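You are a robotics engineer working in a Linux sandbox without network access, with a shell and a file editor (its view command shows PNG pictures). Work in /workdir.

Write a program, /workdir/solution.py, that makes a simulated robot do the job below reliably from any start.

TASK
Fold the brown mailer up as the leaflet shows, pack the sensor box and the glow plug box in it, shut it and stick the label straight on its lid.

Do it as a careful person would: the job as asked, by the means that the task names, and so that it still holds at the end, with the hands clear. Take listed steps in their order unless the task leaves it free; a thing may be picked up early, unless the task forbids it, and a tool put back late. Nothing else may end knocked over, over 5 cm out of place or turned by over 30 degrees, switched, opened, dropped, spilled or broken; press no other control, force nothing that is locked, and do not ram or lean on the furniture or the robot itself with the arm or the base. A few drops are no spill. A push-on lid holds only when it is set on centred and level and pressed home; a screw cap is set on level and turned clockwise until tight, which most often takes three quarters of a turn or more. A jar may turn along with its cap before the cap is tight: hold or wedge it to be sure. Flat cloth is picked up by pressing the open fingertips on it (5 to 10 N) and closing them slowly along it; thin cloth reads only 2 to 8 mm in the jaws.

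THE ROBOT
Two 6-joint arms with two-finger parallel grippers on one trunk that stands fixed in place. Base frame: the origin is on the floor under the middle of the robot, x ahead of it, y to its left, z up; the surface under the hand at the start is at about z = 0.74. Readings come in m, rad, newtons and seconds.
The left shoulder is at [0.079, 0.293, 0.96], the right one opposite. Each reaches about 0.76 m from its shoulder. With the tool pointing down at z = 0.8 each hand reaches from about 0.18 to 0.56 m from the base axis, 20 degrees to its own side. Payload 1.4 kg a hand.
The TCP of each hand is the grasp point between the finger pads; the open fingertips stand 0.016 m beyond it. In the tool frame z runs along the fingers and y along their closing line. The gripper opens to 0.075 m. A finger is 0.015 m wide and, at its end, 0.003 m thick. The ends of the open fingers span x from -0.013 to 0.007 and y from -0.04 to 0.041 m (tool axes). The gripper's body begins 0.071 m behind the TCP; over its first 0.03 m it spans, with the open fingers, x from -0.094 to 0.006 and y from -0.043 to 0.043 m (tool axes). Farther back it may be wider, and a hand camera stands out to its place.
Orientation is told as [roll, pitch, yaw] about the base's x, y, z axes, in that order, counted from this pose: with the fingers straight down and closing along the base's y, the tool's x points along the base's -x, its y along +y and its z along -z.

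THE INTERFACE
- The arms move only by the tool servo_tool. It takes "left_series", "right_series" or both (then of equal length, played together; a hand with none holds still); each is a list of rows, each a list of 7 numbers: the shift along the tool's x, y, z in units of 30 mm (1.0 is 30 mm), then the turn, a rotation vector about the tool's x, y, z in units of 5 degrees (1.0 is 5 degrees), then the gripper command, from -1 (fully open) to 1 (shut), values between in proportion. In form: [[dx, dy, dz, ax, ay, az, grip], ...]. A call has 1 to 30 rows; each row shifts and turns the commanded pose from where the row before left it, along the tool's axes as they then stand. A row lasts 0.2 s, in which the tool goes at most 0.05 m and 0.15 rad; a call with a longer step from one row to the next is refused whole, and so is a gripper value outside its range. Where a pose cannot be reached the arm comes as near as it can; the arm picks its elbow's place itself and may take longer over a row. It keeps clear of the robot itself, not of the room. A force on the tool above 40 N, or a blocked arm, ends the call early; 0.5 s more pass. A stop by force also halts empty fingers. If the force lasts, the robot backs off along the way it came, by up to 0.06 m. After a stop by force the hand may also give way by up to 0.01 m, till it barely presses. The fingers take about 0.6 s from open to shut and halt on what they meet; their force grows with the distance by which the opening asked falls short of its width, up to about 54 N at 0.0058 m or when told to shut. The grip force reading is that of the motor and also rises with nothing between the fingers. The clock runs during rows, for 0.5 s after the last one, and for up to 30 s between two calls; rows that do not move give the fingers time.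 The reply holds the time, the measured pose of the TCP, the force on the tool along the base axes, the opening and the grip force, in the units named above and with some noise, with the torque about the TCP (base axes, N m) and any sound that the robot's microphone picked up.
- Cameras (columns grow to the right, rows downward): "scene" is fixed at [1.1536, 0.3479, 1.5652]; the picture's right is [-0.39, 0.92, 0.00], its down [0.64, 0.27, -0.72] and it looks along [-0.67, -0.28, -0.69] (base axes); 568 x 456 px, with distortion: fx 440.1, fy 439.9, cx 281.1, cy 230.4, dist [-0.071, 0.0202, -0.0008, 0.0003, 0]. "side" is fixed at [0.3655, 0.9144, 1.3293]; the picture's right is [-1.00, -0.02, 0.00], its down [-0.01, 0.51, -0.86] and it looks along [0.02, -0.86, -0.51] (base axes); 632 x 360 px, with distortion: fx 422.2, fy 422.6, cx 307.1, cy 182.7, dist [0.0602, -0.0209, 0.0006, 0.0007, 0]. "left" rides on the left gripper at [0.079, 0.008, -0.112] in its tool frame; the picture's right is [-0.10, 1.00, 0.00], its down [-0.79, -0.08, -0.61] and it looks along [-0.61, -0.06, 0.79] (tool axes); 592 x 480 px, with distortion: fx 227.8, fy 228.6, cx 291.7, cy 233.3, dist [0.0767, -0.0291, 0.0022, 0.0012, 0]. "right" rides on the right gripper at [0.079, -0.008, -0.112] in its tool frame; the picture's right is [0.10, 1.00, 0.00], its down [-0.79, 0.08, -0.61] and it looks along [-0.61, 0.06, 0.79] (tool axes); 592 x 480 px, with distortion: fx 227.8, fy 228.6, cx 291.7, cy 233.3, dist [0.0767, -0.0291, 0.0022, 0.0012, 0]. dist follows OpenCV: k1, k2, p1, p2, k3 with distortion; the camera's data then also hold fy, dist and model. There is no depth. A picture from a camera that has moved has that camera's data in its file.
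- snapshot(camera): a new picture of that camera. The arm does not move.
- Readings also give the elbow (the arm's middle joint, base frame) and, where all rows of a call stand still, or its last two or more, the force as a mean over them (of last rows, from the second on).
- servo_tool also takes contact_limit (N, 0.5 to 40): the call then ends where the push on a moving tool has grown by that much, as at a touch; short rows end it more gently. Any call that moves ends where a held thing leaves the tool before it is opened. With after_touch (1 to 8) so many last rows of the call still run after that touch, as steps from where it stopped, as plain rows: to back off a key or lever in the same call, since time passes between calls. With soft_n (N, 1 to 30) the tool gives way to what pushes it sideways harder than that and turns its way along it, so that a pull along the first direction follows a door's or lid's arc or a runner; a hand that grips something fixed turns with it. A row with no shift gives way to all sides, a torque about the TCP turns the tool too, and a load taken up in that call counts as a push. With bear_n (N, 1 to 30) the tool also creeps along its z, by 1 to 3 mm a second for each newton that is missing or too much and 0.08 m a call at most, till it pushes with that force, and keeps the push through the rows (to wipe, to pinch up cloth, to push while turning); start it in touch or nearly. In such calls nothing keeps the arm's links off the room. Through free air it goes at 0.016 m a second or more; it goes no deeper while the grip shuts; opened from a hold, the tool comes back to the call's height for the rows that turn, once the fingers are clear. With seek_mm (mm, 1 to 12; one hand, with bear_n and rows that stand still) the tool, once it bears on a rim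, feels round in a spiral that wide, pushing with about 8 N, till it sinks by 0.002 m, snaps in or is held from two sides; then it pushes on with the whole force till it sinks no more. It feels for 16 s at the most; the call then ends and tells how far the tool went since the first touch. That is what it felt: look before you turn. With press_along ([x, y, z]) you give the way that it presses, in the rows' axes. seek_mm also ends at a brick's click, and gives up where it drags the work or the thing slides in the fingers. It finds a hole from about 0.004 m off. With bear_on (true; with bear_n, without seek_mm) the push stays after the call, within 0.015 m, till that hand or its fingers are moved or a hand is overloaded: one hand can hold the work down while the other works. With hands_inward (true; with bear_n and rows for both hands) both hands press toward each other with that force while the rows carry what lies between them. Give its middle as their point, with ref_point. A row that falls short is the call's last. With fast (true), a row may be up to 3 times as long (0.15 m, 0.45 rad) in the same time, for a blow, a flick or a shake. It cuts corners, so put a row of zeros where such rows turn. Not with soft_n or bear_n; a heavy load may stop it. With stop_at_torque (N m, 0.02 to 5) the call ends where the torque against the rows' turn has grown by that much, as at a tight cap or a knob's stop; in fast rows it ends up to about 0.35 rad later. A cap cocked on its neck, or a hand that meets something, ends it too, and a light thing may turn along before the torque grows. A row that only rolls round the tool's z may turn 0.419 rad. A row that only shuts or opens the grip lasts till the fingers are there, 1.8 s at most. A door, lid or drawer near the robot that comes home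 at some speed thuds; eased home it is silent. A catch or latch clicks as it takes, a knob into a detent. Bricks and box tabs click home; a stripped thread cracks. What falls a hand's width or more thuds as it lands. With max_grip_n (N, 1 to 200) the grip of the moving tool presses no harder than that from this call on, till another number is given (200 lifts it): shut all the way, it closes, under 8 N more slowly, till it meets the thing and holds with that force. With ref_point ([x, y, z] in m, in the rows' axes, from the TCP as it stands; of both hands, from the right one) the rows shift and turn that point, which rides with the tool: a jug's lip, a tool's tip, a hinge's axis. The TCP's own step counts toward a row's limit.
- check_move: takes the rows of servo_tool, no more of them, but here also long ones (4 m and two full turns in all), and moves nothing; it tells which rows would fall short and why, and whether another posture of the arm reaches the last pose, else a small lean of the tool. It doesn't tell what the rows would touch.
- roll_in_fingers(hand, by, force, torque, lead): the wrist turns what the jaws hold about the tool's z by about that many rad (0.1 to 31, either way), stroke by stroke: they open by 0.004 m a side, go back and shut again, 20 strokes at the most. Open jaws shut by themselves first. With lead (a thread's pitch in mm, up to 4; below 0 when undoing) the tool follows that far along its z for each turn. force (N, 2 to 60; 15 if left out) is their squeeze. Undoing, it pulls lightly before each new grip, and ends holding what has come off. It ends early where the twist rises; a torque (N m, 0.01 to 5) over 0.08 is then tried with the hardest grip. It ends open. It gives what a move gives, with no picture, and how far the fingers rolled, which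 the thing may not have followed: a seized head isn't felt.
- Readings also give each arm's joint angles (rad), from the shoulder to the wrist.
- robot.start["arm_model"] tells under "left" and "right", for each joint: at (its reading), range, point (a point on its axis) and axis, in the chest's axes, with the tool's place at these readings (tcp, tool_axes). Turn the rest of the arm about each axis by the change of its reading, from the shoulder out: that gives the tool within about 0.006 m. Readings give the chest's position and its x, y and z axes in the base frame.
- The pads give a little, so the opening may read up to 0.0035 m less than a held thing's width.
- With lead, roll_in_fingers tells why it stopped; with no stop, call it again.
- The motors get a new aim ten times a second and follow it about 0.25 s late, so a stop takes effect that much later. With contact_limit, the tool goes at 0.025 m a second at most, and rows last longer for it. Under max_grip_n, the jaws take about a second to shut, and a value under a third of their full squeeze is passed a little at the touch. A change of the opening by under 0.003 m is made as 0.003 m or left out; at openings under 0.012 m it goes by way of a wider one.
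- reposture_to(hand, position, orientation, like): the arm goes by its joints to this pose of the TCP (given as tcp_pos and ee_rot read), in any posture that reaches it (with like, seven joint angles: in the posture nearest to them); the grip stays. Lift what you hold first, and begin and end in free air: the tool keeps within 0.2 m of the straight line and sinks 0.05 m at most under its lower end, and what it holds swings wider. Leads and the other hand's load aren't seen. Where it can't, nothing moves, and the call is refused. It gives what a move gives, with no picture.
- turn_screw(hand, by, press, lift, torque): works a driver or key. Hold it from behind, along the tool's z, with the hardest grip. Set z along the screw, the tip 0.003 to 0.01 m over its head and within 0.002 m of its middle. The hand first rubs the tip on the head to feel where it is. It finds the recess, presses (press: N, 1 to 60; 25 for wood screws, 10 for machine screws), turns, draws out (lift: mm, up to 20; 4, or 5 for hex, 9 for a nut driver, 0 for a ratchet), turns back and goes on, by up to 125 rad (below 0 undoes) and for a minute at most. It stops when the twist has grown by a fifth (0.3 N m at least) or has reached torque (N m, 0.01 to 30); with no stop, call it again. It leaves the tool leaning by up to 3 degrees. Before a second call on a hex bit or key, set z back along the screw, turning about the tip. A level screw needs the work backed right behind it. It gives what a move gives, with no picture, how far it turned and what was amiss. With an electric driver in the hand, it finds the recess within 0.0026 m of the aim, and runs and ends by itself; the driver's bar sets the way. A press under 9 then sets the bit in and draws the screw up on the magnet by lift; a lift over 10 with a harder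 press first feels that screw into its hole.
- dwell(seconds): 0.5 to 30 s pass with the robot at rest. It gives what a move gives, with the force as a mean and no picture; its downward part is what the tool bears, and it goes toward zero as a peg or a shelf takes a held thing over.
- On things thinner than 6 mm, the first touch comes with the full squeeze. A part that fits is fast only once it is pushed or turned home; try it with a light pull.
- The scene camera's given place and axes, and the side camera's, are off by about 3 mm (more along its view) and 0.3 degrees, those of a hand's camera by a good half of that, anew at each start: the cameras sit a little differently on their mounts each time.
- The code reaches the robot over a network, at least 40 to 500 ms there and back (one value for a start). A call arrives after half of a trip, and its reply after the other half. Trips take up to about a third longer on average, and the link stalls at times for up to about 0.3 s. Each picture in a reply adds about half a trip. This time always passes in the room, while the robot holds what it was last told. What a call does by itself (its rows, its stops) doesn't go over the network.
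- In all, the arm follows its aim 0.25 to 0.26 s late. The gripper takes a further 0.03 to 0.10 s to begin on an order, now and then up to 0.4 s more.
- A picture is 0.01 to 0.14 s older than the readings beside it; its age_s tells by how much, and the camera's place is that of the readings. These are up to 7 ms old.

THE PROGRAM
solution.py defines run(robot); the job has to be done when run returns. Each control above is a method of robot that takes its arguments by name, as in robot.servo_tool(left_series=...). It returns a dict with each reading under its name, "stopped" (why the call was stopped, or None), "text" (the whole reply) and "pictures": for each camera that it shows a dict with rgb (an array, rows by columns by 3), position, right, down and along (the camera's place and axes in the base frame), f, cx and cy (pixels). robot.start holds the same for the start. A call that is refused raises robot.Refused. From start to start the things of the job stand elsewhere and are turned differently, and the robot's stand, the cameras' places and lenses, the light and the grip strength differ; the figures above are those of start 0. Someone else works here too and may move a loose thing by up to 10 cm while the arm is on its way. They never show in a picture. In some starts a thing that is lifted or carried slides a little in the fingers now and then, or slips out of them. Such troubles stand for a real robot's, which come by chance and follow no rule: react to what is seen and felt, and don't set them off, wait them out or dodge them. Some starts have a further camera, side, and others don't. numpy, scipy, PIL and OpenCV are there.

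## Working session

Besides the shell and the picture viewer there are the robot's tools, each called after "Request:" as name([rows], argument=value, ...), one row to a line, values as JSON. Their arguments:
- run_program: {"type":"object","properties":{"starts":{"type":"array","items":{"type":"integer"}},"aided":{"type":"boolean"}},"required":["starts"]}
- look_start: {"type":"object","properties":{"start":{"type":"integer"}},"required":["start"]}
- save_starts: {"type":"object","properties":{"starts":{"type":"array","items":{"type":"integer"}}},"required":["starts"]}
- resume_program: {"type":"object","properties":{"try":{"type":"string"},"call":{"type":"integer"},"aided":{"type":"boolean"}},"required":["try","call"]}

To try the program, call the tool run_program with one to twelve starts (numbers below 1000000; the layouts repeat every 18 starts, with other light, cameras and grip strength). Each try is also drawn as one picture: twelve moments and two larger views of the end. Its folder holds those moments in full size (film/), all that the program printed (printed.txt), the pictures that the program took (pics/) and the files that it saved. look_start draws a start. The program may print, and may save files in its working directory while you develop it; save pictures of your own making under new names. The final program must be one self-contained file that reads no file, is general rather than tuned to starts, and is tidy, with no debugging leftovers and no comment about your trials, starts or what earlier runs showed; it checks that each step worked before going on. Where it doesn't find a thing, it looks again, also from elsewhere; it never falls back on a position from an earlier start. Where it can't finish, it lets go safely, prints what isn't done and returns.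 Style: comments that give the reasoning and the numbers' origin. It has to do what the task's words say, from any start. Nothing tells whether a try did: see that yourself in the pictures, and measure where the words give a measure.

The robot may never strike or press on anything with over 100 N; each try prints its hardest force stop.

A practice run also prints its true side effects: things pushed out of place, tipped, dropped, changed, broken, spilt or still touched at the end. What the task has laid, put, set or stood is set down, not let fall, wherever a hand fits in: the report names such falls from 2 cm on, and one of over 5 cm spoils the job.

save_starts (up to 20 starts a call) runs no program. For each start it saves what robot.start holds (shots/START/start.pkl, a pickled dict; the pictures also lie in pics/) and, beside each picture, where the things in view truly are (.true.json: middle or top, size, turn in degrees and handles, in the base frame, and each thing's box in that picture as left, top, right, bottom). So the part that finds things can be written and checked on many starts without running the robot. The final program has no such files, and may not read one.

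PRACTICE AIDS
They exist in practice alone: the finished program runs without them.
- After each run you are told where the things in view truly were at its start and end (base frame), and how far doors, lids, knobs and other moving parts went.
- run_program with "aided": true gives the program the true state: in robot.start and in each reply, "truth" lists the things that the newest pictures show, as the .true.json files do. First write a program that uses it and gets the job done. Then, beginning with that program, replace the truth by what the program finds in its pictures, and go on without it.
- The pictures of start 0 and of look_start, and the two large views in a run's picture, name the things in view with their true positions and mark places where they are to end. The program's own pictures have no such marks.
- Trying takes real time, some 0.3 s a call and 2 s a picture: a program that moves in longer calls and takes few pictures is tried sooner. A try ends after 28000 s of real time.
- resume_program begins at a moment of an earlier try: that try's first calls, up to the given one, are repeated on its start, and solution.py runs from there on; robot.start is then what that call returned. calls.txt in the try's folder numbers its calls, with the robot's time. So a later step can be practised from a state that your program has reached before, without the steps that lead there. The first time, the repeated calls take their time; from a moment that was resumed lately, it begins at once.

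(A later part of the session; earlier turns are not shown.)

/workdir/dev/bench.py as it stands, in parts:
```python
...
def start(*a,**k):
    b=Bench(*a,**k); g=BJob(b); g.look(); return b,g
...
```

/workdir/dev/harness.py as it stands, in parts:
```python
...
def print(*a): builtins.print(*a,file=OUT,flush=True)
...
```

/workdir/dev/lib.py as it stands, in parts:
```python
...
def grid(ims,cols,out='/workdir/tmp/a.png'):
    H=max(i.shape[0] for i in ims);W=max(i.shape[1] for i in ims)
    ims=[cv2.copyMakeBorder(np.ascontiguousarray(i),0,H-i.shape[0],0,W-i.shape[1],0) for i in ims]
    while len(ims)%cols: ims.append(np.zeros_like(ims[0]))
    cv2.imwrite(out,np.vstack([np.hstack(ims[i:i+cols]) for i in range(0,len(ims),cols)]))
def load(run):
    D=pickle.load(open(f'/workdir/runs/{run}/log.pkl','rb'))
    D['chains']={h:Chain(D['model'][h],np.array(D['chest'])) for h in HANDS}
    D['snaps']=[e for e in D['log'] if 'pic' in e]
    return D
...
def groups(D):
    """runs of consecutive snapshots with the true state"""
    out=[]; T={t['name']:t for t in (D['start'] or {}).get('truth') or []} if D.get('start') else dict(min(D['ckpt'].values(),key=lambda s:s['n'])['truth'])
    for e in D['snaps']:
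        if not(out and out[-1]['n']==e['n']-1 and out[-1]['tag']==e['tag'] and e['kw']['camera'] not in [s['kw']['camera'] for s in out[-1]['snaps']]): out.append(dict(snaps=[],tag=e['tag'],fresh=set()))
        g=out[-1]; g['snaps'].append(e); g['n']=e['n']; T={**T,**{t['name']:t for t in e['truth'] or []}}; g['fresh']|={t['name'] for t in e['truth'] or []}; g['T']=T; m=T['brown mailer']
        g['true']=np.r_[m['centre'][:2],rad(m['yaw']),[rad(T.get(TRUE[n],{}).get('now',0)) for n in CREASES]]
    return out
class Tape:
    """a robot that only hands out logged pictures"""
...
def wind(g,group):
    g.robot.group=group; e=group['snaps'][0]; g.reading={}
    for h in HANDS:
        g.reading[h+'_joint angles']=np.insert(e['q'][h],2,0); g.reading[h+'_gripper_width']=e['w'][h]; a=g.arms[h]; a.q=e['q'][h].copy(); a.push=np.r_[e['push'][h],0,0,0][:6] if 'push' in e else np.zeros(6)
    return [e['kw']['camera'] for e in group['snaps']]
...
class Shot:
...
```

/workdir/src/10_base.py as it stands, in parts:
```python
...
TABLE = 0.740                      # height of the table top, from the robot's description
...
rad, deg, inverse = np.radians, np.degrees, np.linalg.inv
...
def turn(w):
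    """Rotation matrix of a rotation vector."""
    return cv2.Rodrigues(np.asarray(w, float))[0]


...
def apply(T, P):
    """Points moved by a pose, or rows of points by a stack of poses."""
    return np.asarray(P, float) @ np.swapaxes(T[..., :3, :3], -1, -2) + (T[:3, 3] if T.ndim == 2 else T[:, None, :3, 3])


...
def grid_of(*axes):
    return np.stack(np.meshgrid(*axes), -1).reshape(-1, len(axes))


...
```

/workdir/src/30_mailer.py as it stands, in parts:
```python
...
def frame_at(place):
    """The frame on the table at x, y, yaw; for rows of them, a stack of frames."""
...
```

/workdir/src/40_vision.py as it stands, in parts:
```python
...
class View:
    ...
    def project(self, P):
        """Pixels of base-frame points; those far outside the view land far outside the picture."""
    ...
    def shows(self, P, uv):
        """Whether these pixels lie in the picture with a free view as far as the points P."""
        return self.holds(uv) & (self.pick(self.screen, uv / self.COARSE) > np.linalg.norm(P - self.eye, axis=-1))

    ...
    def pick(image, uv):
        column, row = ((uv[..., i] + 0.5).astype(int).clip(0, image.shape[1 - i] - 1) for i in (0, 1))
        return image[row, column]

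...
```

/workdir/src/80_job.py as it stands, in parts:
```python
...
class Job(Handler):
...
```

```bash
cd /workdir && cat src/40_vision.py | sed -n 1,110p; cat tmp/c25.py; cat dev/lib.py | head -60
```

```text
# ------------------------------------------------------------------ pictures

class View:
    """One picture, its lens, and the camera's pose (read at first, then corrected)."""

    COARSE = 4      # pixels to a cell of the map of what screens the view

    def __init__(self, camera, picture, joints=None, bend=0, newtons=0):
        self.camera, self.joints, self.bend = camera, joints, bend
        self.rgb = np.asarray(picture["rgb"])
        self.height, self.width = self.rgb.shape[:2]
        self.focal = np.array([picture["f"], picture.get("fy", picture["f"])])
        self.centre = np.array([picture["cx"], picture["cy"]])
        self.dist = np.array(picture.get("dist", np.zeros(5)), float)
        axes = np.array([picture[k] for k in ("right", "down", "along")], float).T
        self.pose = self.read = pose(picture["position"], Rotation.from_matrix(axes).as_matrix())
        # Play in the joints leaves a hand picture 0.6 mm and 0.1 degrees off the arm's model, more under load.
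        self.play = np.repeat([0.0006, rad(0.1)], 3) * (1 + newtons / 3 if camera in HANDS else 0.3)
        self.jitter = np.zeros(6)
        # Logarithms turn the light's strength and a camera's colour cast into plain offsets.
        red, green, blue = np.moveaxis(cv2.GaussianBlur(np.log(self.rgb.astype(np.float32) + 6), (0, 0), 0.7), -1, 0)
        self.light, self.warmth = (red + green + blue) / 3, red - blue
        self.green = green - (2 * red + blue) / 3       # nil for card as for grey things
        smooth = cv2.GaussianBlur(np.log(self.rgb.mean(-1, dtype=np.float32) + 20), (0, 0), 0.9)
        self.slope = np.stack(np.gradient(smooth)[::-1], -1)
        self.card = self.sight_lines = self.robot_screen = self.screen = None

    def balance(self, table_light, table_warmth):
        """Rates each pixel from -1 (not card) to 1. Card is 0.45 warmer than the table, less where it glares."""
        self.warmth = self.warmth - table_warmth
        middle = np.interp(self.light, np.log([40, 150, 200]), [0.30, 0.27, 0.18]).astype(np.float32)
        brown = np.minimum((self.warmth - middle) / 0.12, (0.2 - np.abs(cv2.blur(self.green, (3, 3)))) / 0.05)
        self.card = brown.clip(-1, 1) * ((self.light - np.log(12)) / 0.4).clip(0, 1)
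        self.light = self.light - table_light

    def hide_robot(self, centres, radii):
        """Notes how far one can see in each direction before the robot is in the way."""
        cells = np.stack(np.meshgrid(*(np.arange(0, n + self.COARSE, self.COARSE) for n in (self.width, self.height))), -1)
        self.sight_lines = self.rays(cells).astype(np.float32).reshape(*cells.shape[:2], 3)
        centres = (centres - self.eye).astype(np.float32)
        along = self.sight_lines @ centres.T
        inside = (radii ** 2 - (centres ** 2).sum(1)).astype(np.float32) + along ** 2
        entry = along - np.sqrt(np.abs(inside))
        self.robot_screen = np.where((inside > 0) & (entry > 0.02), entry, np.inf).min(-1)

    def hide(self, blocks):
        """The same with these things in the way as well."""
        self.screen = self.robot_screen
        for back, low, high in [BEAM, *blocks]:
            lines = np.moveaxis(self.sight_lines @ back[:3, :3].T + 1e-9, -1, 0)
            first, second = ((corner - apply(back, self.eye))[:, None, None] / lines for corner in (low, high))
            entry, out = reduce(np.maximum, np.minimum(first, second)), reduce(np.minimum, np.maximum(first, second))
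            self.screen = np.where((0 < entry) & (entry < out), np.minimum(self.screen, entry), self.screen)

    @property
    def eye(self):
        return self.pose[:3, 3]

    def project(self, P):
        """Pixels of base-frame points; those far outside the view land far outside the picture."""
        c = (np.asarray(P, float) - self.eye) @ self.pose[:3, :3]
        depth = np.maximum(c[..., 2], 1e-3)
        x, y = c[..., 0] / depth, c[..., 1] / depth
        r2 = x * x + y * y
        near = np.minimum(r2, 3.0)      # the distortion polynomial holds only inside the picture
        k1, k2, p1, p2, k3 = self.dist
        radial = 1 + near * (k1 + near * (k2 + near * k3))
        fade = near / np.maximum(r2, 1e-12)
        u = x * radial + fade * (2 * p1 * x * y + p2 * (r2 + 2 * x * x))
        v = y * radial + fade * (2 * p2 * x * y + p1 * (r2 + 2 * y * y))
        return np.clip(np.stack([u, v], -1) * self.focal + self.centre, -2e4, 2e4)

    def rays(self, uv):
        """Base-frame directions through pixels."""
        K = np.array([[self.focal[0], 0, self.centre[0]], [0, self.focal[1], self.centre[1]], [0, 0, 1]])
        xy = cv2.undistortPoints(np.asarray(uv, float).reshape(-1, 1, 2), K, self.dist)[:, 0]
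        return unit(np.c_[xy, np.ones(len(xy))] @ self.pose[:3, :3].T)

    def on_level(self, uv, z):
        """Where the rays through pixels meet the level z."""
        d = self.rays(uv)
        return self.eye + d * ((z - self.eye[2]) / np.minimum(d[:, 2], -1e-6))[:, None]

    def holds(self, uv, border=3):
        return ((uv[..., 0] > border) & (uv[..., 0] < self.width - 1 - border)
                & (uv[..., 1] > border) & (uv[..., 1] < self.height - 1 - border))

    def shows(self, P, uv):
        """Whether these pixels lie in the picture with a free view as far as the points P."""
        return self.holds(uv) & (self.pick(self.screen, uv / self.COARSE) > np.linalg.norm(P - self.eye, axis=-1))

    @staticmethod
    def pick(image, uv):
        column, row = ((uv[..., i] + 0.5).astype(int).clip(0, image.shape[1 - i] - 1) for i in (0, 1))
        return image[row, column]

    def across(self, P, along):
        """Pixels of points on lines, and the pixel directions square to those lines."""
        uv = self.project(P)
        return uv, unit(self.project(P + 1e-4 * along) - uv)[..., ::-1] * [1, -1]

    def edge_strength(self, uv, n, spread):
        """The steepest change of brightness across a line, less that along it, within so many pixels."""
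        slope = self.pick(self.slope, uv + np.multiply.outer(np.linspace(-1, 1, 5), n * spread[..., None]))
        return (np.abs(slope[..., 0] * n[..., 0] + slope[..., 1] * n[..., 1])
                - np.abs(slope[..., 0] * n[..., 1] - slope[..., 1] * n[..., 0])).max(0)


import sys; sys.path.insert(0,'/workdir/dev')
from lib import *
# run name call... : look for a box on the table in logged pictures
ims=[]
for a in sys.argv[1:]:
    run,name,n=a.split(':'); n=int(n); D=load(run); g=Job(Tape(D)); tr=g.tracker; name=next(b for b in BOXES if b.startswith(name))
    G=next(G for G in groups(D) if G['n']>=n); ck=max((s for s in D['ckpt'].values() if s['n']<n),key=lambda s:s['n']); g.__dict__.update(ck['extra'])
    e=G['snaps'][0]; tr.x,tr.cov=e['x'].copy(),e['cov'].copy(); V=[g.view(c) for c in wind(g,G)]; SHAPES[name].note=[]
    f=g.spot(name,V,HAUNTS[name]); t=G['T'][name]; print(a,[v.camera for v in V],'found',None if f is None else place_of(f)*[1e3,1e3,57.3],'true',t['centre'],t['yaw'],t.get('tilt'))
    for r in SHAPES[name].note: print('    ',r)
    SHAPES[name].note=[]; SHAPES[name].find(V,np.array([[*t['centre'][:2],rad(t['yaw'])]])); print('  at truth',SHAPES[name].note[0])
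    for v in V[:1]+[v for v in V if v.camera in('side','left')]:
        im=v.rgb[:,:,::-1].copy(); m=np.isfinite(v.pick(v.screen,np.stack(np.meshgrid(np.arange(v.width),np.arange(v.height)),-1)/4)); im[m]=im[m]*0.8+[0,0,50]
        for P,c in ((t['centre'],(0,255,0)),(None if f is None else f[:3,3],(0,0,255))):
            if P is not None: cv2.circle(im,tuple(v.project(P).astype(int).tolist()),40,c,1)
        ims.append(im)
grid(ims,3)
import glob, pickle, sys, json, os
sys.path.insert(0,'/workdir/tmp')
for _f in sorted(glob.glob('/workdir/'+os.environ.get('SRC','src')+'/*.py')): exec(compile(open(_f).read(),_f,'exec'))
np.set_printoptions(precision=2,suppress=True,linewidth=200)
def draw(view,state,sc=1):
    im=cv2.resize(view.rgb[:,:,::-1],None,fx=sc,fy=sc,interpolation=cv2.INTER_CUBIC); poses=panel_poses(state)
    frames = np.array([poses[name] for name in NAMES])[RIM_OWNER]
    P = np.einsum("nij,nj->ni", frames[:, :3, :3], RIM_PLACE) + frames[:, :3, 3]
    hid=panel_hits(np.array(list(poses.values())),view.eye,P).min(0)<-0.003
    for uv in view.project(P[~hid]): cv2.circle(im,tuple((((uv+0.5)*sc-0.5)*8).astype(int)),4,(255,0,0),-1,cv2.LINE_AA,3)
    return im
def grid(ims,cols,out='/workdir/tmp/a.png'):
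    H=max(i.shape[0] for i in ims);W=max(i.shape[1] for i in ims)
    ims=[cv2.copyMakeBorder(np.ascontiguousarray(i),0,H-i.shape[0],0,W-i.shape[1],0) for i in ims]
    while len(ims)%cols: ims.append(np.zeros_like(ims[0]))
    cv2.imwrite(out,np.vstack([np.hstack(ims[i:i+cols]) for i in range(0,len(ims),cols)]))
def load(run):
    D=pickle.load(open(f'/workdir/runs/{run}/log.pkl','rb'))
    D['chains']={h:Chain(D['model'][h],np.array(D['chest'])) for h in HANDS}
    D['snaps']=[e for e in D['log'] if 'pic' in e]
    return D
def getview(D,e):
    p=dict(e['pic']); p['rgb']=cv2.imdecode(np.frombuffer(p['rgb'],np.uint8),1)
    v=View(e['kw']['camera'],p,e['q'].get(e['kw']['camera'])); tr=Tracker(D['chains']); tr.x=e['x'].copy(); tr.cov=e['cov'].copy(); tr.place(v); v.widths=e['w']
    return v,tr
TRUE={n:'brown mailer '+{'front':'front wall','back':'back wall','tuck':'tuck flap'}.get(n,n).replace('outer','outer wall').replace('inner','inner wall').replace('top','wall top').replace('wing','lid wing') for n in CREASES}
def short(n): return ''.join(w[0] for w in n.split()).upper() if ' ' in n else n
def groups(D):
    """runs of consecutive snapshots with the true state"""
    out=[]; T={t['name']:t for t in (D['start'] or {}).get('truth') or []} if D.get('start') else dict(min(D['ckpt'].values(),key=lambda s:s['n'])['truth'])
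    for e in D['snaps']:
        if not(out and out[-1]['n']==e['n']-1 and out[-1]['tag']==e['tag'] and e['kw']['camera'] not in [s['kw']['camera'] for s in out[-1]['snaps']]): out.append(dict(snaps=[],tag=e['tag'],fresh=set()))
        g=out[-1]; g['snaps'].append(e); g['n']=e['n']; T={**T,**{t['name']:t for t in e['truth'] or []}}; g['fresh']|={t['name'] for t in e['truth'] or []}; g['T']=T; m=T['brown mailer']
        g['true']=np.r_[m['centre'][:2],rad(m['yaw']),[rad(T.get(TRUE[n],{}).get('now',0)) for n in CREASES]]
    return out
class Tape:
    """a robot that only hands out logged pictures"""
    Refused=RuntimeError
    def __init__(s,D):
        s.start=dict(D['start'] or min(D['ckpt'].values(),key=lambda s:s['n'])['reading']); s.start.update(arm_model=D['model']); s.start['chest position']=D['chest']; s.start.setdefault('pictures',{'scene':0,'side':0})
    def snapshot(s,camera):
        p=dict(next(e for e in s.group['snaps'] if e['kw']['camera']==camera)['pic']); p['rgb']=cv2.imdecode(np.frombuffer(p['rgb'],np.uint8),1); return {'pictures':{camera:p}}
def wind(g,group):
    g.robot.group=group; e=group['snaps'][0]; g.reading={}
    for h in HANDS:
        g.reading[h+'_joint angles']=np.insert(e['q'][h],2,0); g.reading[h+'_gripper_width']=e['w'][h]; a=g.arms[h]; a.q=e['q'][h].copy(); a.push=np.r_[e['push'][h],0,0,0][:6] if 'push' in e else np.zeros(6)
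    return [e['kw']['camera'] for e in group['snaps']]
def true_things(g,T):
    t=T.get('label feeder')
    if t: g.things['feeder']=block(frame_at([*t['centre'][:2],rad(t['yaw'])])@pose(mm(0,-43,75)),mm(-62,-42,-75),mm(62,105,12))
def overlay(v,state,sc=0.62,mode=0):
    im=draw(v,state) if mode==0 else cv2.applyColorMap(((v.card+1)*127).astype('u1'),cv2.COLORMAP_VIRIDIS)
    m=np.isfinite(v.pick(v.screen,np.stack(np.meshgrid(np.arange(v.width),np.arange(v.height)),-1)/4)); im[m]=im[m]*0.8+[0,0,50]
    return cv2.resize(im[::-1,::-1] if v.camera in HANDS else im,None,fx=sc,fy=sc,interpolation=cv2.INTER_AREA)
class Shot:
    Refused=RuntimeError
    def __init__(s,st):
        s.start=pickle.load(open(f'/workdir/shots/{st}/start.pkl','rb')); s.T={}
        for f in glob.glob(f'/workdir/shots/{st}/pics/*.true.json'):
            d=json.load(open(f)); s.T.update({t['name']:t for t in (d if isinstance(d,list) else d.get('things') or d.get('truth'))})
```

```bash
cd /workdir && ls runs | tail -12; ls runs/069_start103/pics | sed -n 1,400p | tr '\n' ' ' | cut -c1-2500; cat tmp/c4.py
```

```text
066_start116
066_start117
067_start112
068_start112
069_start101
069_start102
069_start103
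069_start105
069_start106
069_start107
069_start110
069_start116
000_left.json 000_left.png 000_right.json 000_right.png 000_scene.json 000_scene.png 000_side.json 000_side.png 003_scene.json 003_scene.png 004_left.json 004_left.png 005_right.json 005_right.png 008_left.json 008_left.png 010_left.json 010_left.png 013_left.json 013_left.png 015_left.json 015_left.png 018_left.json 018_left.png 020_left.json 020_left.png 024_right.json 024_right.png 027_right.json 027_right.png 029_right.json 029_right.png 032_right.json 032_right.png 034_right.json 034_right.png 037_right.json 037_right.png 041_scene.json 041_scene.png 042_left.json 042_left.png 045_scene.json 045_scene.png 046_left.json 046_left.png 048_scene.json 048_scene.png 049_left.json 049_left.png 051_scene.json 051_scene.png 052_left.json 052_left.png 066_scene.json 066_scene.png 067_left.json 067_left.png 069_scene.json 069_scene.png 070_left.json 070_left.png 072_scene.json 072_scene.png 073_left.json 073_left.png 085_scene.json 085_scene.png 086_left.json 086_left.png 088_scene.json 088_scene.png 089_left.json 089_left.png 091_scene.json 091_scene.png 092_left.json 092_left.png 1012_scene.json 1012_scene.png 1013_left.json 1013_left.png 1014_right.json 1014_right.png 1016_scene.json 1016_scene.png 1017_left.json 1017_left.png 1019_scene.json 1019_scene.png 1020_left.json 1020_left.png 1022_scene.json 1022_scene.png 1023_left.json 1023_left.png 1025_scene.json 1025_scene.png 1026_left.json 1026_left.png 1028_scene.json 1028_scene.png 1029_left.json 1029_left.png 1031_scene.json 1031_scene.png 1032_left.json 1032_left.png 1034_scene.json 1034_scene.png 1035_left.json 1035_left.png 1037_scene.json 1037_scene.png 1038_left.json 1038_left.png 1040_scene.json 1040_scene.png 1041_left.json 1041_left.png 1043_scene.json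 1043_scene.png 1044_left.json 1044_left.png 1046_scene.json 1046_scene.png 1047_left.json 1047_left.png 1058_left.json 1058_left.png 1068_scene.json 1068_scene.png 1069_left.json 1069_left.png 106_scene.json 106_scene.png 1070_right.json 1070_right.png 1072_left.json 1072_left.png 107_left.json 107_left.png 1080_scene.json 1080_scene.png 1081_left.json 1081_left.png 1082_right.json 1082_right.png 1084_scene.json 1084_scene.png 1085_left.json 1085_left.png 1096_left.json 1096_left.png 109_scene.json 109_scene.png 1106_scene.json 1106_scene.png 1107_left.json 1107_left.png 1108_right.json 1108_right.png 110_left.json 110_left.png 1110_left.json 1110_left.png 1123_scene.json 1123_scene.png 1124_left.json 1124_left.png 1125_right.json 1125_right.png 1127
import sys,time; sys.path.insert(0,'/workdir/dev')
from lib import *
np.set_printoptions(precision=1)
EAS={}
for st in map(int,sys.argv[2:]):
    r=Shot(st); g=Job(r); tr=g.tracker; t0=time.time(); t=r.T['label']; r.T['label feeder']=dict(yaw=t['yaw'],centre=t['centre']+0.043*heading(rad(t['yaw']+90))); P=r.start['pictures']; cams=[c for c in P if c!='side' or sys.argv[1]=='side']; V=[g.view(c,P[c]) for c in cams]
    tr.locked=set(CREASES); any(tr.follow(s,HAUNTS["mailer"],0.6)>0.6 for s in ([v for v in V if v.camera not in HANDS],V)); fs=[tr.follow([v]) for v in V if v.camera in HANDS]
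    def err(F,t,per=np.pi): return '-' if F is None else '%.0f,%.0f,%.0f'%(*((F[:2,3]-t['centre'][:2])*1000),deg(wrap(place_of(F)[2]-rad(t['yaw']),per)))
    out=f'{st} '+err(tr.frame,r.T['brown mailer'],2*np.pi); V=[g.view(c,P[c]) for c in cams]; ims=[]
    for n,tn in(('glow plug box',)*2,('sensor box',)*2,('feeder','label feeder'),('easel',0)):
        S=SHAPES[n]; S.note=[]; F=S.find(V,HAUNTS[n]); b=max(S.note,key=lambda a:(a[0]/2+a[1])*a[2])
        out+=f' | {n[0]} '+(err(F,r.T[tn],np.pi/(1+(n=='feeder'))) if tn in r.T else '-' if F is None else '%.0f,%.0f,%.0f'%tuple(place_of(F)*[1e3,1e3,57.3]))+''.join(' (%.2f %.2f %.2f)'%tuple(b[:3]) for b in [max(S.note,key=lambda b:b[1]*b[3])])
    v=V[cams.index('scene')]; v=max(V,key=lambda v:0 if F is None else S._colour(v,printed(v),F[None]@S.seat)[0,0]); im=v.rgb[:,:,::-1].copy()
    if F is not None:
        for uv in v.project(apply(F@S.seat,S.points)): cv2.circle(im,tuple(uv.astype(int)),3,(0,0,255),-1)
    cv2.imwrite(f'/workdir/tmp/e{st}.png',cv2.resize(im,(236,190),interpolation=cv2.INTER_AREA))
    print(out,g.notice_label(V),'%.0fs'%(time.time()-t0))
```

```bash
cd /workdir && export OMP_NUM_THREADS=1 && python3 tmp/c25.py 069_start103:glow:33 069_start103:glow:158 069_start103:glow:162 069_start103:glow:164 069_start103:glow:191 069_start103:glow:803 && python3 -c "
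import cv2
im=cv2.imread('tmp/a.png'); print(im.shape); cv2.imwrite('tmp/a.png',cv2.resize(im,None,fx=0.8,fy=0.8,interpolation=cv2.INTER_AREA))"
```

```text
Traceback (most recent call last):
  File "/workdir/tmp/c25.py", line 7, in <module>
    G=next(G for G in groups(D) if G['n']>=n); ck=max((s for s in D['ckpt'].values() if s['n']<n),key=lambda s:s['n']); g.__dict__.update(ck['extra'])
                                                  ~~~^^^^^^^^^^^^^^^^^^^^^^^^^^^^^^^^^^^^^^^^^^^^^^^^^^^^^^^^^^^^^^^^^
ValueError: max() iterable argument is empty
```

View /workdir/tmp/a.png

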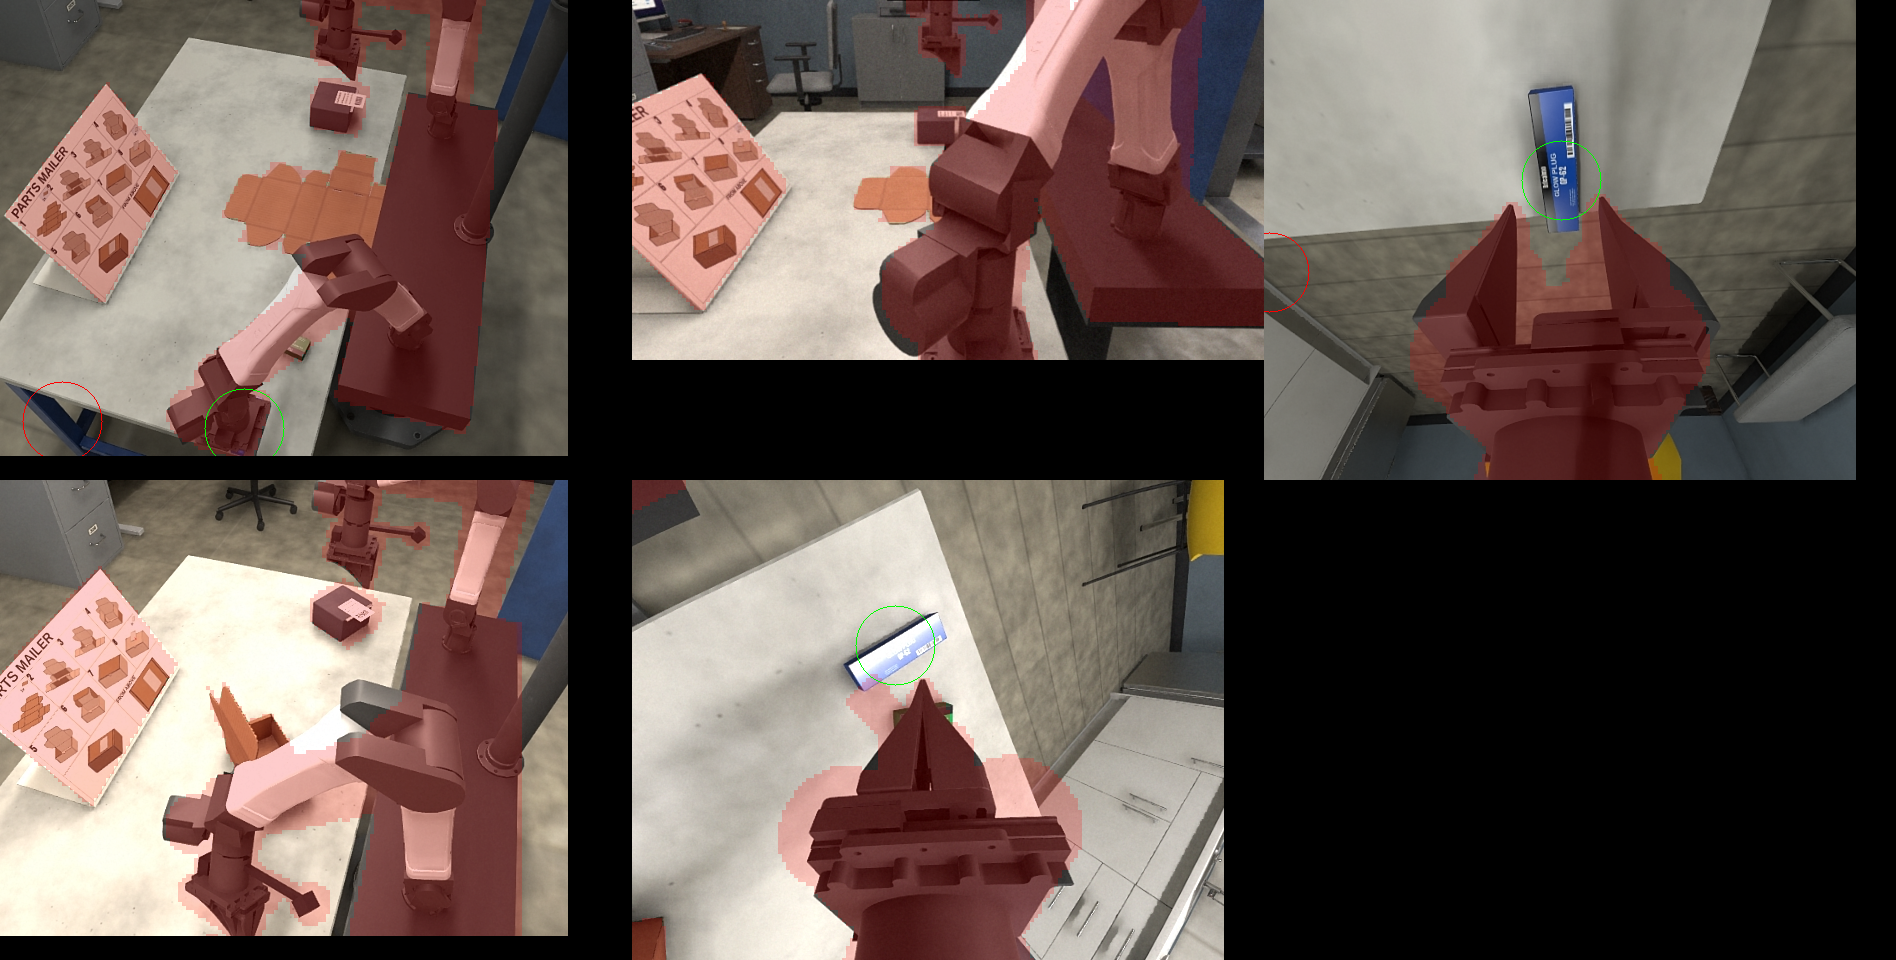

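```bash
cd /workdir && export OMP_NUM_THREADS=1 && sed -i "s/ck=max((s for s in D\['ckpt'\].values() if s\['n'\]<n),key=lambda s:s\['n'\])/ck=max((s for s in D['ckpt'].values() if s['n']<max(n,40)),key=lambda s:s['n'])/" tmp/c25.py && python3 tmp/c25.py 069_start103:glow:33 069_start103:glow:158 069_start103:glow:162 069_start103:glow:164 069_start103:glow:191 069_start103:glow:803 && python3 -c "
import cv2
im=cv2.imread('tmp/a.png'); print(im.shape); cv2.imwrite('tmp/a.png',cv2.resize(im,None,fx=0.8,fy=0.8,interpolation=cv2.INTER_AREA))"
```

```text
069_start103:glow:33 ['scene', 'left'] found [ 228.   -105.2    80.78] true [0.389, 0.29, 0.749] -3.0 0
     [ 0.94  0.66  1.26  1.58  0.23 -0.11  1.41]
     [ 0.94  0.65  1.25  1.58  0.23 -0.11  1.41]
     [0.09 0.3  0.21 1.74 0.27 0.1  1.64]
  at truth [ 0.55  1.15  1.15  0.82  0.38  0.29 -0.06]
069_start103:glow:158 ['scene', 'left'] found [387.8  290.8   -3.28] true [0.389, 0.29, 0.749] -3.0 0
     [ 0.94  1.3   1.3   1.    0.23 -0.1   1.4 ]
     [ 0.94  1.3   1.3   1.    0.23 -0.1   1.4 ]
     [ 0.49  0.92  0.92  1.    0.39  0.29 -0.06]
  at truth [ 0.52  0.94  0.94  1.    0.39  0.29 -0.06]
069_start103:glow:162 ['scene', 'left'] found None true [0.389, 0.29, 0.749] -3.0 0
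     [ 0.9   1.29  1.29  1.    0.23 -0.1   1.41]
     [ 0.9   1.29  1.29  1.    0.23 -0.1   1.41]
     [ 0.79  1.15  1.15  0.93  0.22 -0.13  1.35]
  at truth [ 0.59  1.02  1.02  1.    0.39  0.29 -0.05]
069_start103:glow:164 ['scene', 'left'] found None true [0.389, 0.29, 0.749] -3.0 0
     [ 0.89  1.23  1.23  1.    0.23 -0.08  1.41]
     [ 0.9   1.28  1.28  1.    0.23 -0.1   1.42]
     [ 0.83  1.06  1.06  1.    0.23 -0.13  1.41]
  at truth [0.04 0.83 9.   0.32 0.38 0.3  0.12]
069_start103:glow:191 ['scene', 'left'] found None true [0.389, 0.29, 0.749] -3.0 0
     [ 0.93  1.3   1.3   1.    0.23 -0.1   1.4 ]
     [ 0.93  1.3   1.3   1.    0.23 -0.1   1.4 ]
     [ 0.85  1.07  1.07  1.    0.22 -0.13  1.38]
  at truth [ 0.    0.86  9.    0.27  0.39  0.29 -0.01]
069_start103:glow:803 ['scene', 'left'] found None true [0.389, 0.29, 0.749] -3.0 0
     [0.32 0.61 0.46 1.88 0.26 0.1  1.67]
     [ 0.32  0.5   0.63  1.77  0.26 -0.08  1.7 ]
     [0.32 0.61 0.46 1.88 0.26 0.1  1.67]
  at truth [ 0.16  0.98  9.    0.28  0.38  0.29 -0.16]
(1920, 1776, 3)
```

View /workdir/tmp/a.png

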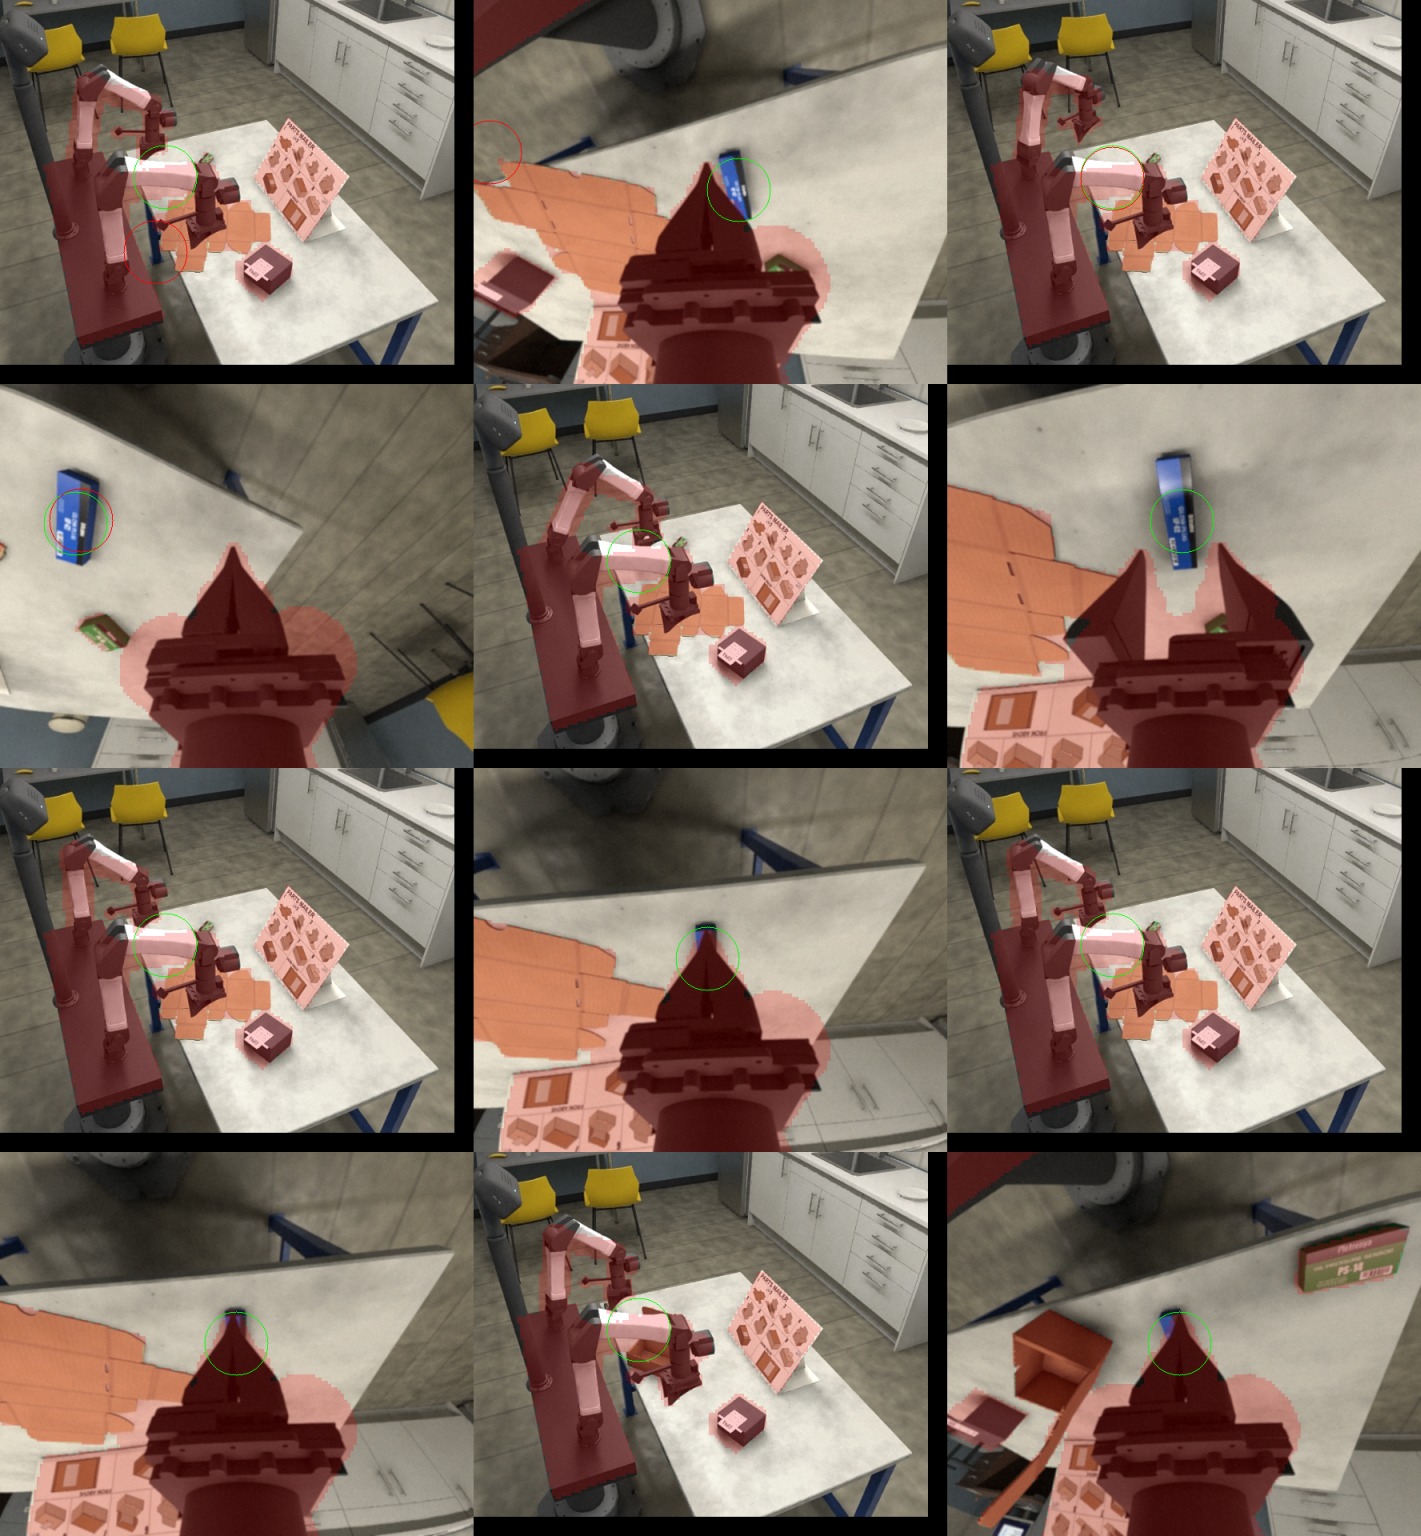

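```bash
cd /workdir && export OMP_NUM_THREADS=1 && cp -r src bak/src069 && grep -n "def frame_at" -A12 src/*.py | cut -d- -f3- | head -60; sed -n '/^def block/,/^def apart/p' src/25_shape.py; cat > tmp/c26.py <<'E'
import sys,time; sys.path.insert(0,'/workdir/dev')
from lib import *
def find_table(views):
    xs, ys = np.arange(0.6, 0.1, -0.005), np.arange(-0.3, 0.9, 0.005)
    best = (-np.inf, None)
    for yaw in rad(np.arange(-8, 9)):
        cells = apply(frame_at([0, 0, yaw]), grid_of(xs, ys, [0]))
        votes = 0
        for view in views:
            uv = view.project(cells)
            votes = votes + view.shows(cells, uv) * view.pick(np.maximum(((view.light+0.45)/0.15).clip(-1,1), view.card), uv)
        inside = votes.reshape(len(ys), -1).cumsum(0).cumsum(1).ravel()
        best = max(best, (inside.max(), [*cells[inside.argmax(), :2], yaw]))
    return best[1]
ims=[]
for st in map(int,sys.argv[2:]):
    r=Shot(st); g=Job(r); P=r.start['pictures']; V=[g.view(c,P[c]) for c in P]; t0=time.time()
    res=[find_table([v for v in V if v.camera in cs]) for cs in (('scene',),('scene','left','right'),('scene','side'))]
    print(st,[np.round(np.array(p)*[1e3,1e3,57.3]) for p in res],'%.1f'%(time.time()-t0))
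    v=next(v for v in V if v.camera=='scene'); im=v.rgb[:,:,::-1].copy(); F=frame_at(res[1])
    for uv in v.project(apply(F,np.vstack([np.linspace(0,0.5,30)[:,None]*X,-np.linspace(0,1,60)[:,None]*Y]))): cv2.circle(im,tuple(uv.astype(int).tolist()),2,(0,0,255),-1)
    ims.append(cv2.resize(im,None,fx=0.5,fy=0.5,interpolation=cv2.INTER_AREA))
grid(ims,5)
E
python3 tmp/c26.py no $(seq 100 119)
```

```text
src/30_mailer.py:91:def frame_at(place):
    """The frame on the table at x, y, yaw; for rows of them, a stack of frames."""
    place = np.asarray(place, float)
    frame = np.broadcast_to(pose(TABLE * Z), place.shape[:-1] + (4, 4)).copy()
    c, s = np.cos(place[..., 2]), np.sin(place[..., 2])
    frame[..., 0, 0], frame[..., 0, 1], frame[..., 1, 0], frame[..., 1, 1] = c, -s, s, c
    frame[..., :2, 3] = place[..., :2]
    return frame


def place_of(frame):
    return np.r_[frame[:2, 3], np.arctan2(frame[1, 0], frame[0, 0])]

def block(frame, low, high):
    """An obstacle: a box between two corners in a frame."""
    return inverse(frame), np.array(low, float), np.array(high, float)


BEAM = block(np.eye(4), [-0.08, -0.435, 0.807], [0.163, 0.435, 0.857])     # the trunk's cross beam
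TABLE_TOP = block(np.eye(4), [-1, -1, 0], [2, 1, TABLE])
NO_LOAD = np.zeros((0, 4))


def arm_balls(chain, q, width, load=NO_LOAD):
    """Centres and radii of balls that fill an arm from the elbow on, at true joint angles q."""
    T, points, axes = chain.links(q)
    fingers, spread = HAND_BALLS[:FINGER_BALLS], np.array([0, width / 2, 0, 0])
    hand = np.vstack([fingers + spread, fingers - spread, HAND_BALLS[FINGER_BALLS:], load])
    hub = T[..., :3, :3] @ chain.hub + T[..., :3, 3]
    elbow, wrist, out = points[..., 2, :], points[..., 3, :], unit(points[..., 4, :] - hub)
    arm = [elbow + t * (wrist - elbow) for t in np.linspace(0, 1, 9)]
    arm += [hub + out * d for d in (0, 0.03, 0.055)] + [(hub + wrist) / 2]
    return np.concatenate([apply(T, hand[:, :3]), np.stack(arm, -2)], -2), np.r_[hand[:, 3], [LINK_RADIUS] * len(arm)]


def apart(a, b):
100 [array([188., 584.,  -8.]), array([187., 575.,  -8.]), array([192., 574.,  -8.])] 0.2
101 [array([230., 664.,  -8.]), array([204., 698.,  -8.]), array([231., 674.,  -8.])] 0.2
102 [array([352., 673.,  -8.]), array([329., 762.,  -8.]), array([317., 708.,  -8.])] 0.2
103 [array([357., 601.,  -8.]), array([307., 590.,  -4.]), array([342., 598.,  -8.])] 0.2
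104 [array([220., 706.,  -8.]), array([220., 742.,  -8.]), array([220., 706.,  -8.])] 0.2
105 [array([259., 691.,  -8.]), array([267., 715.,  -8.]), array([211., 713.,  -8.])] 0.2
106 [array([240., 597.,  -8.]), array([251., 672.,  -8.]), array([250., 662.,  -8.])] 0.2
107 [array([207., 607.,  -8.]), array([211., 637.,  -8.]), array([221., 605.,  -8.])] 0.2
108 [array([317., 531.,  -8.]), array([349., 577.,  -8.]), array([334., 615.,  -8.])] 0.2
109 [array([285., 610.,   0.]), array([280., 610.,   0.]), array([337., 639.,  -8.])] 0.2
110 [array([287., 530.,  -8.]), array([294., 544.,  -8.]), array([279., 547.,  -8.])] 0.2
111 [array([268., 755.,  -8.]), array([260., 757.,  -3.]), array([292., 747.,  -8.])] 0.2
112 [array([284., 692.,  -8.]), array([301., 683.,  -7.]), array([261., 677.,  -3.])] 0.2
113 [array([211., 637.,  -8.]), array([211., 642.,  -8.]), array([217., 646.,  -8.])] 0.2
114 [array([408., 781.,  -8.]), array([378., 750.,  -8.]), array([383., 784.,  -8.])] 0.2
115 [array([225., 705.,  -8.]), array([234., 694.,  -8.]), array([225., 701.,  -8.])] 0.2
116 [array([275., 557.,  -8.]), array([214., 591.,  -8.]), array([155., 550.,   0.])] 0.2
117 [array([233., 725.,  -8.]), array([232., 720.,  -8.]), array([223., 726.,  -8.])] 0.2
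118 [array([226., 529.,  -8.]), array([219., 550.,  -8.]), array([185., 560.,  -8.])] 0.2
119 [array([197., 644.,  -8.]), array([201., 679.,  -8.]), array([199., 664.,  -8.])] 0.2
```

View /workdir/tmp/a.png

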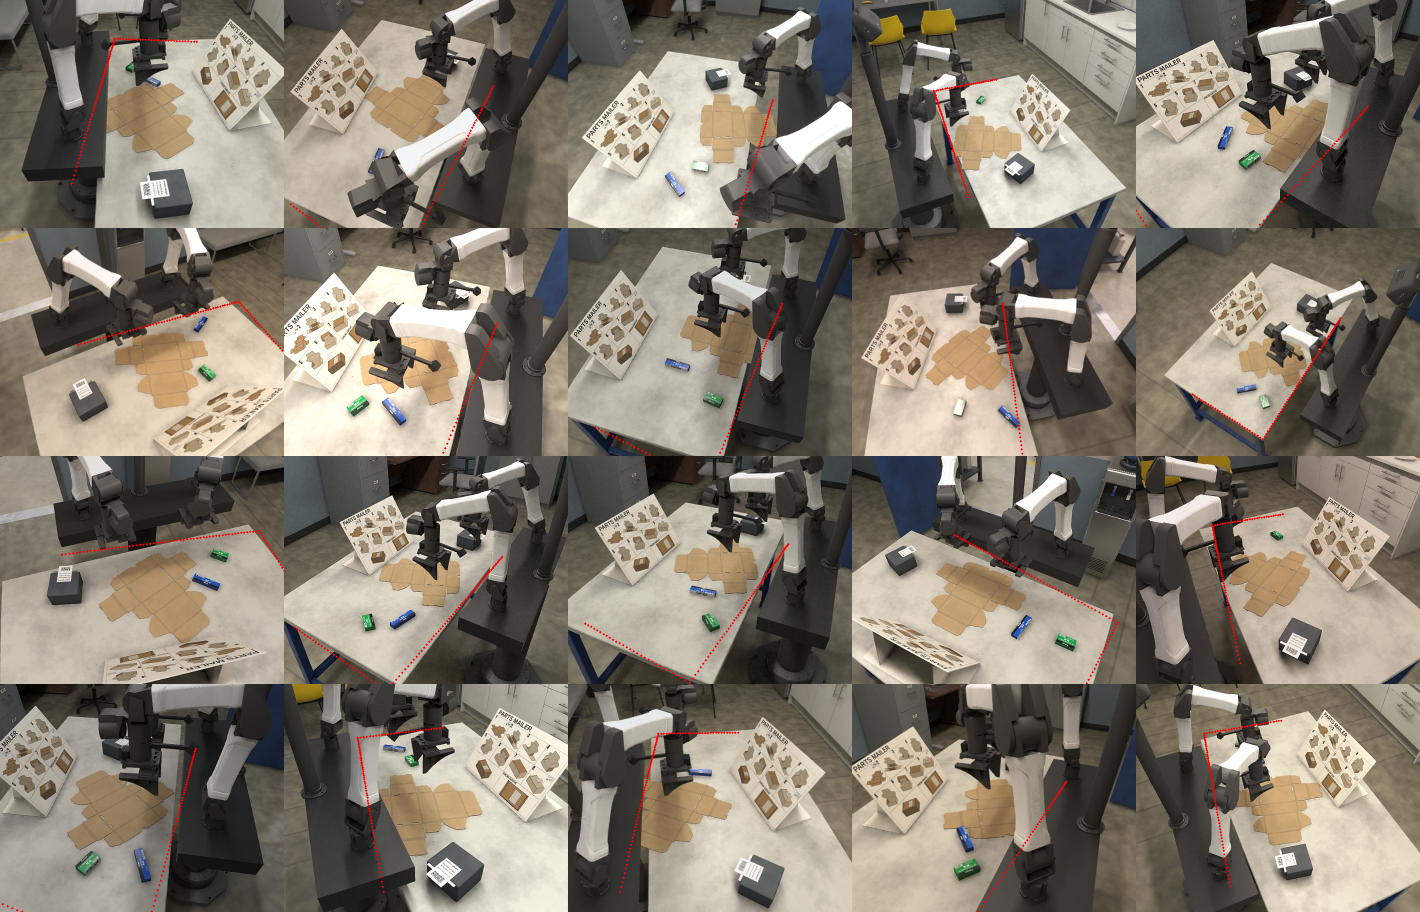

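```bash
cd /workdir && export OMP_NUM_THREADS=1 && ls runs | grep -E "^06[3-9]" | tr '\n' ' ' && cat > tmp/c26.py <<'E'
import sys,time; sys.path.insert(0,'/workdir/dev')
from lib import *
def find_table(views,yaws):
    cells = grid_of(np.arange(0.1, 0.6, 0.005), np.arange(-0.4, 0.9, 0.005), [TABLE])
    votes=0
    for view in views:
        uv = view.project(cells)
        votes = votes + view.shows(cells, uv) * view.pick(np.maximum(((view.light+0.45)/0.15).clip(-1,1), view.card), uv)
    best = (-np.inf, None)
    for yaw in rad(yaws):
        c=cells@turn(Z*yaw)
        H,xs,ys=np.histogram2d(-c[:,0],c[:,1],[np.arange(-0.7025,0,0.005),np.arange(-0.5025,1,0.005)],weights=votes)
        inside = H.cumsum(0).cumsum(1); i,j=np.unravel_index(inside.argmax(),H.shape)
        best = max(best, (inside.max(), [*(turn(Z*yaw)@[-xs[i+1],ys[j+1],0])[:2], yaw]))
    return best[1],votes.reshape(-1,100)
ims=[]
for run in sys.argv[1:]:
    D=load(run); g=Job(Tape(D)); tr=g.tracker; ck=min(D['ckpt'].values(),key=lambda s:s['n']); V=[]
    Gs=groups(D); e=next(G for G in Gs if G['n']>ck['n'])['snaps'][0]; tr.x,tr.cov=e['x'].copy(),e['cov'].copy()
    for G in Gs:
        if G['n']<=ck['n']: V+=[g.view(c) for c in wind(g,G) if c!='side']
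    p,votes=find_table(V,np.arange(-8,8.1,0.5)); q,_=find_table(V,[0])
    print(run,len(V),np.round(np.array(p)*[1e3,1e3,57.3]),np.round(np.array(q)*[1e3,1e3,57.3]))
    ims.append(cv2.applyColorMap((votes*40+128).clip(0,255).astype('u1'),cv2.COLORMAP_VIRIDIS)[::-1])
grid(ims,10)
E
python3 tmp/c26.py $(ls runs | grep -E "^06[569]")
```

```text
063_start32 063_start42 065_start104 065_start42 066_start100 066_start112 066_start116 066_start117 067_start112 068_start112 069_start101 069_start102 069_start103 069_start105 069_start106 069_start107 069_start110 069_start116 065_start104 15 [178. 671.  -1.] [177. 668.   0.]
065_start42 15 [282. 728.   0.] [282. 728.   0.]
066_start100 15 [138. 525.   1.] [147. 528.   0.]
066_start112 15 [227. 673.   0.] [227. 673.   0.]
066_start116 15 [147. 568.   0.] [147. 568.   0.]
066_start117 15 [178. 681.  -1.] [177. 683.   0.]
069_start101 15 [187. 628.   0.] [187. 628.   0.]
069_start102 15 [277. 668.   0.] [277. 668.   0.]
069_start103 17 [277. 568.   0.] [277. 568.   0.]
069_start105 15 [177. 678.   0.] [177. 678.   0.]
069_start106 15 [192. 618.   0.] [192. 618.   0.]
069_start107 15 [188. 575.  -3.] [177. 563.   0.]
069_start110 15 [232. 533.   0.] [232. 533.   0.]
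069_start116 15 [147. 568.   0.] [147. 568.   0.]
```

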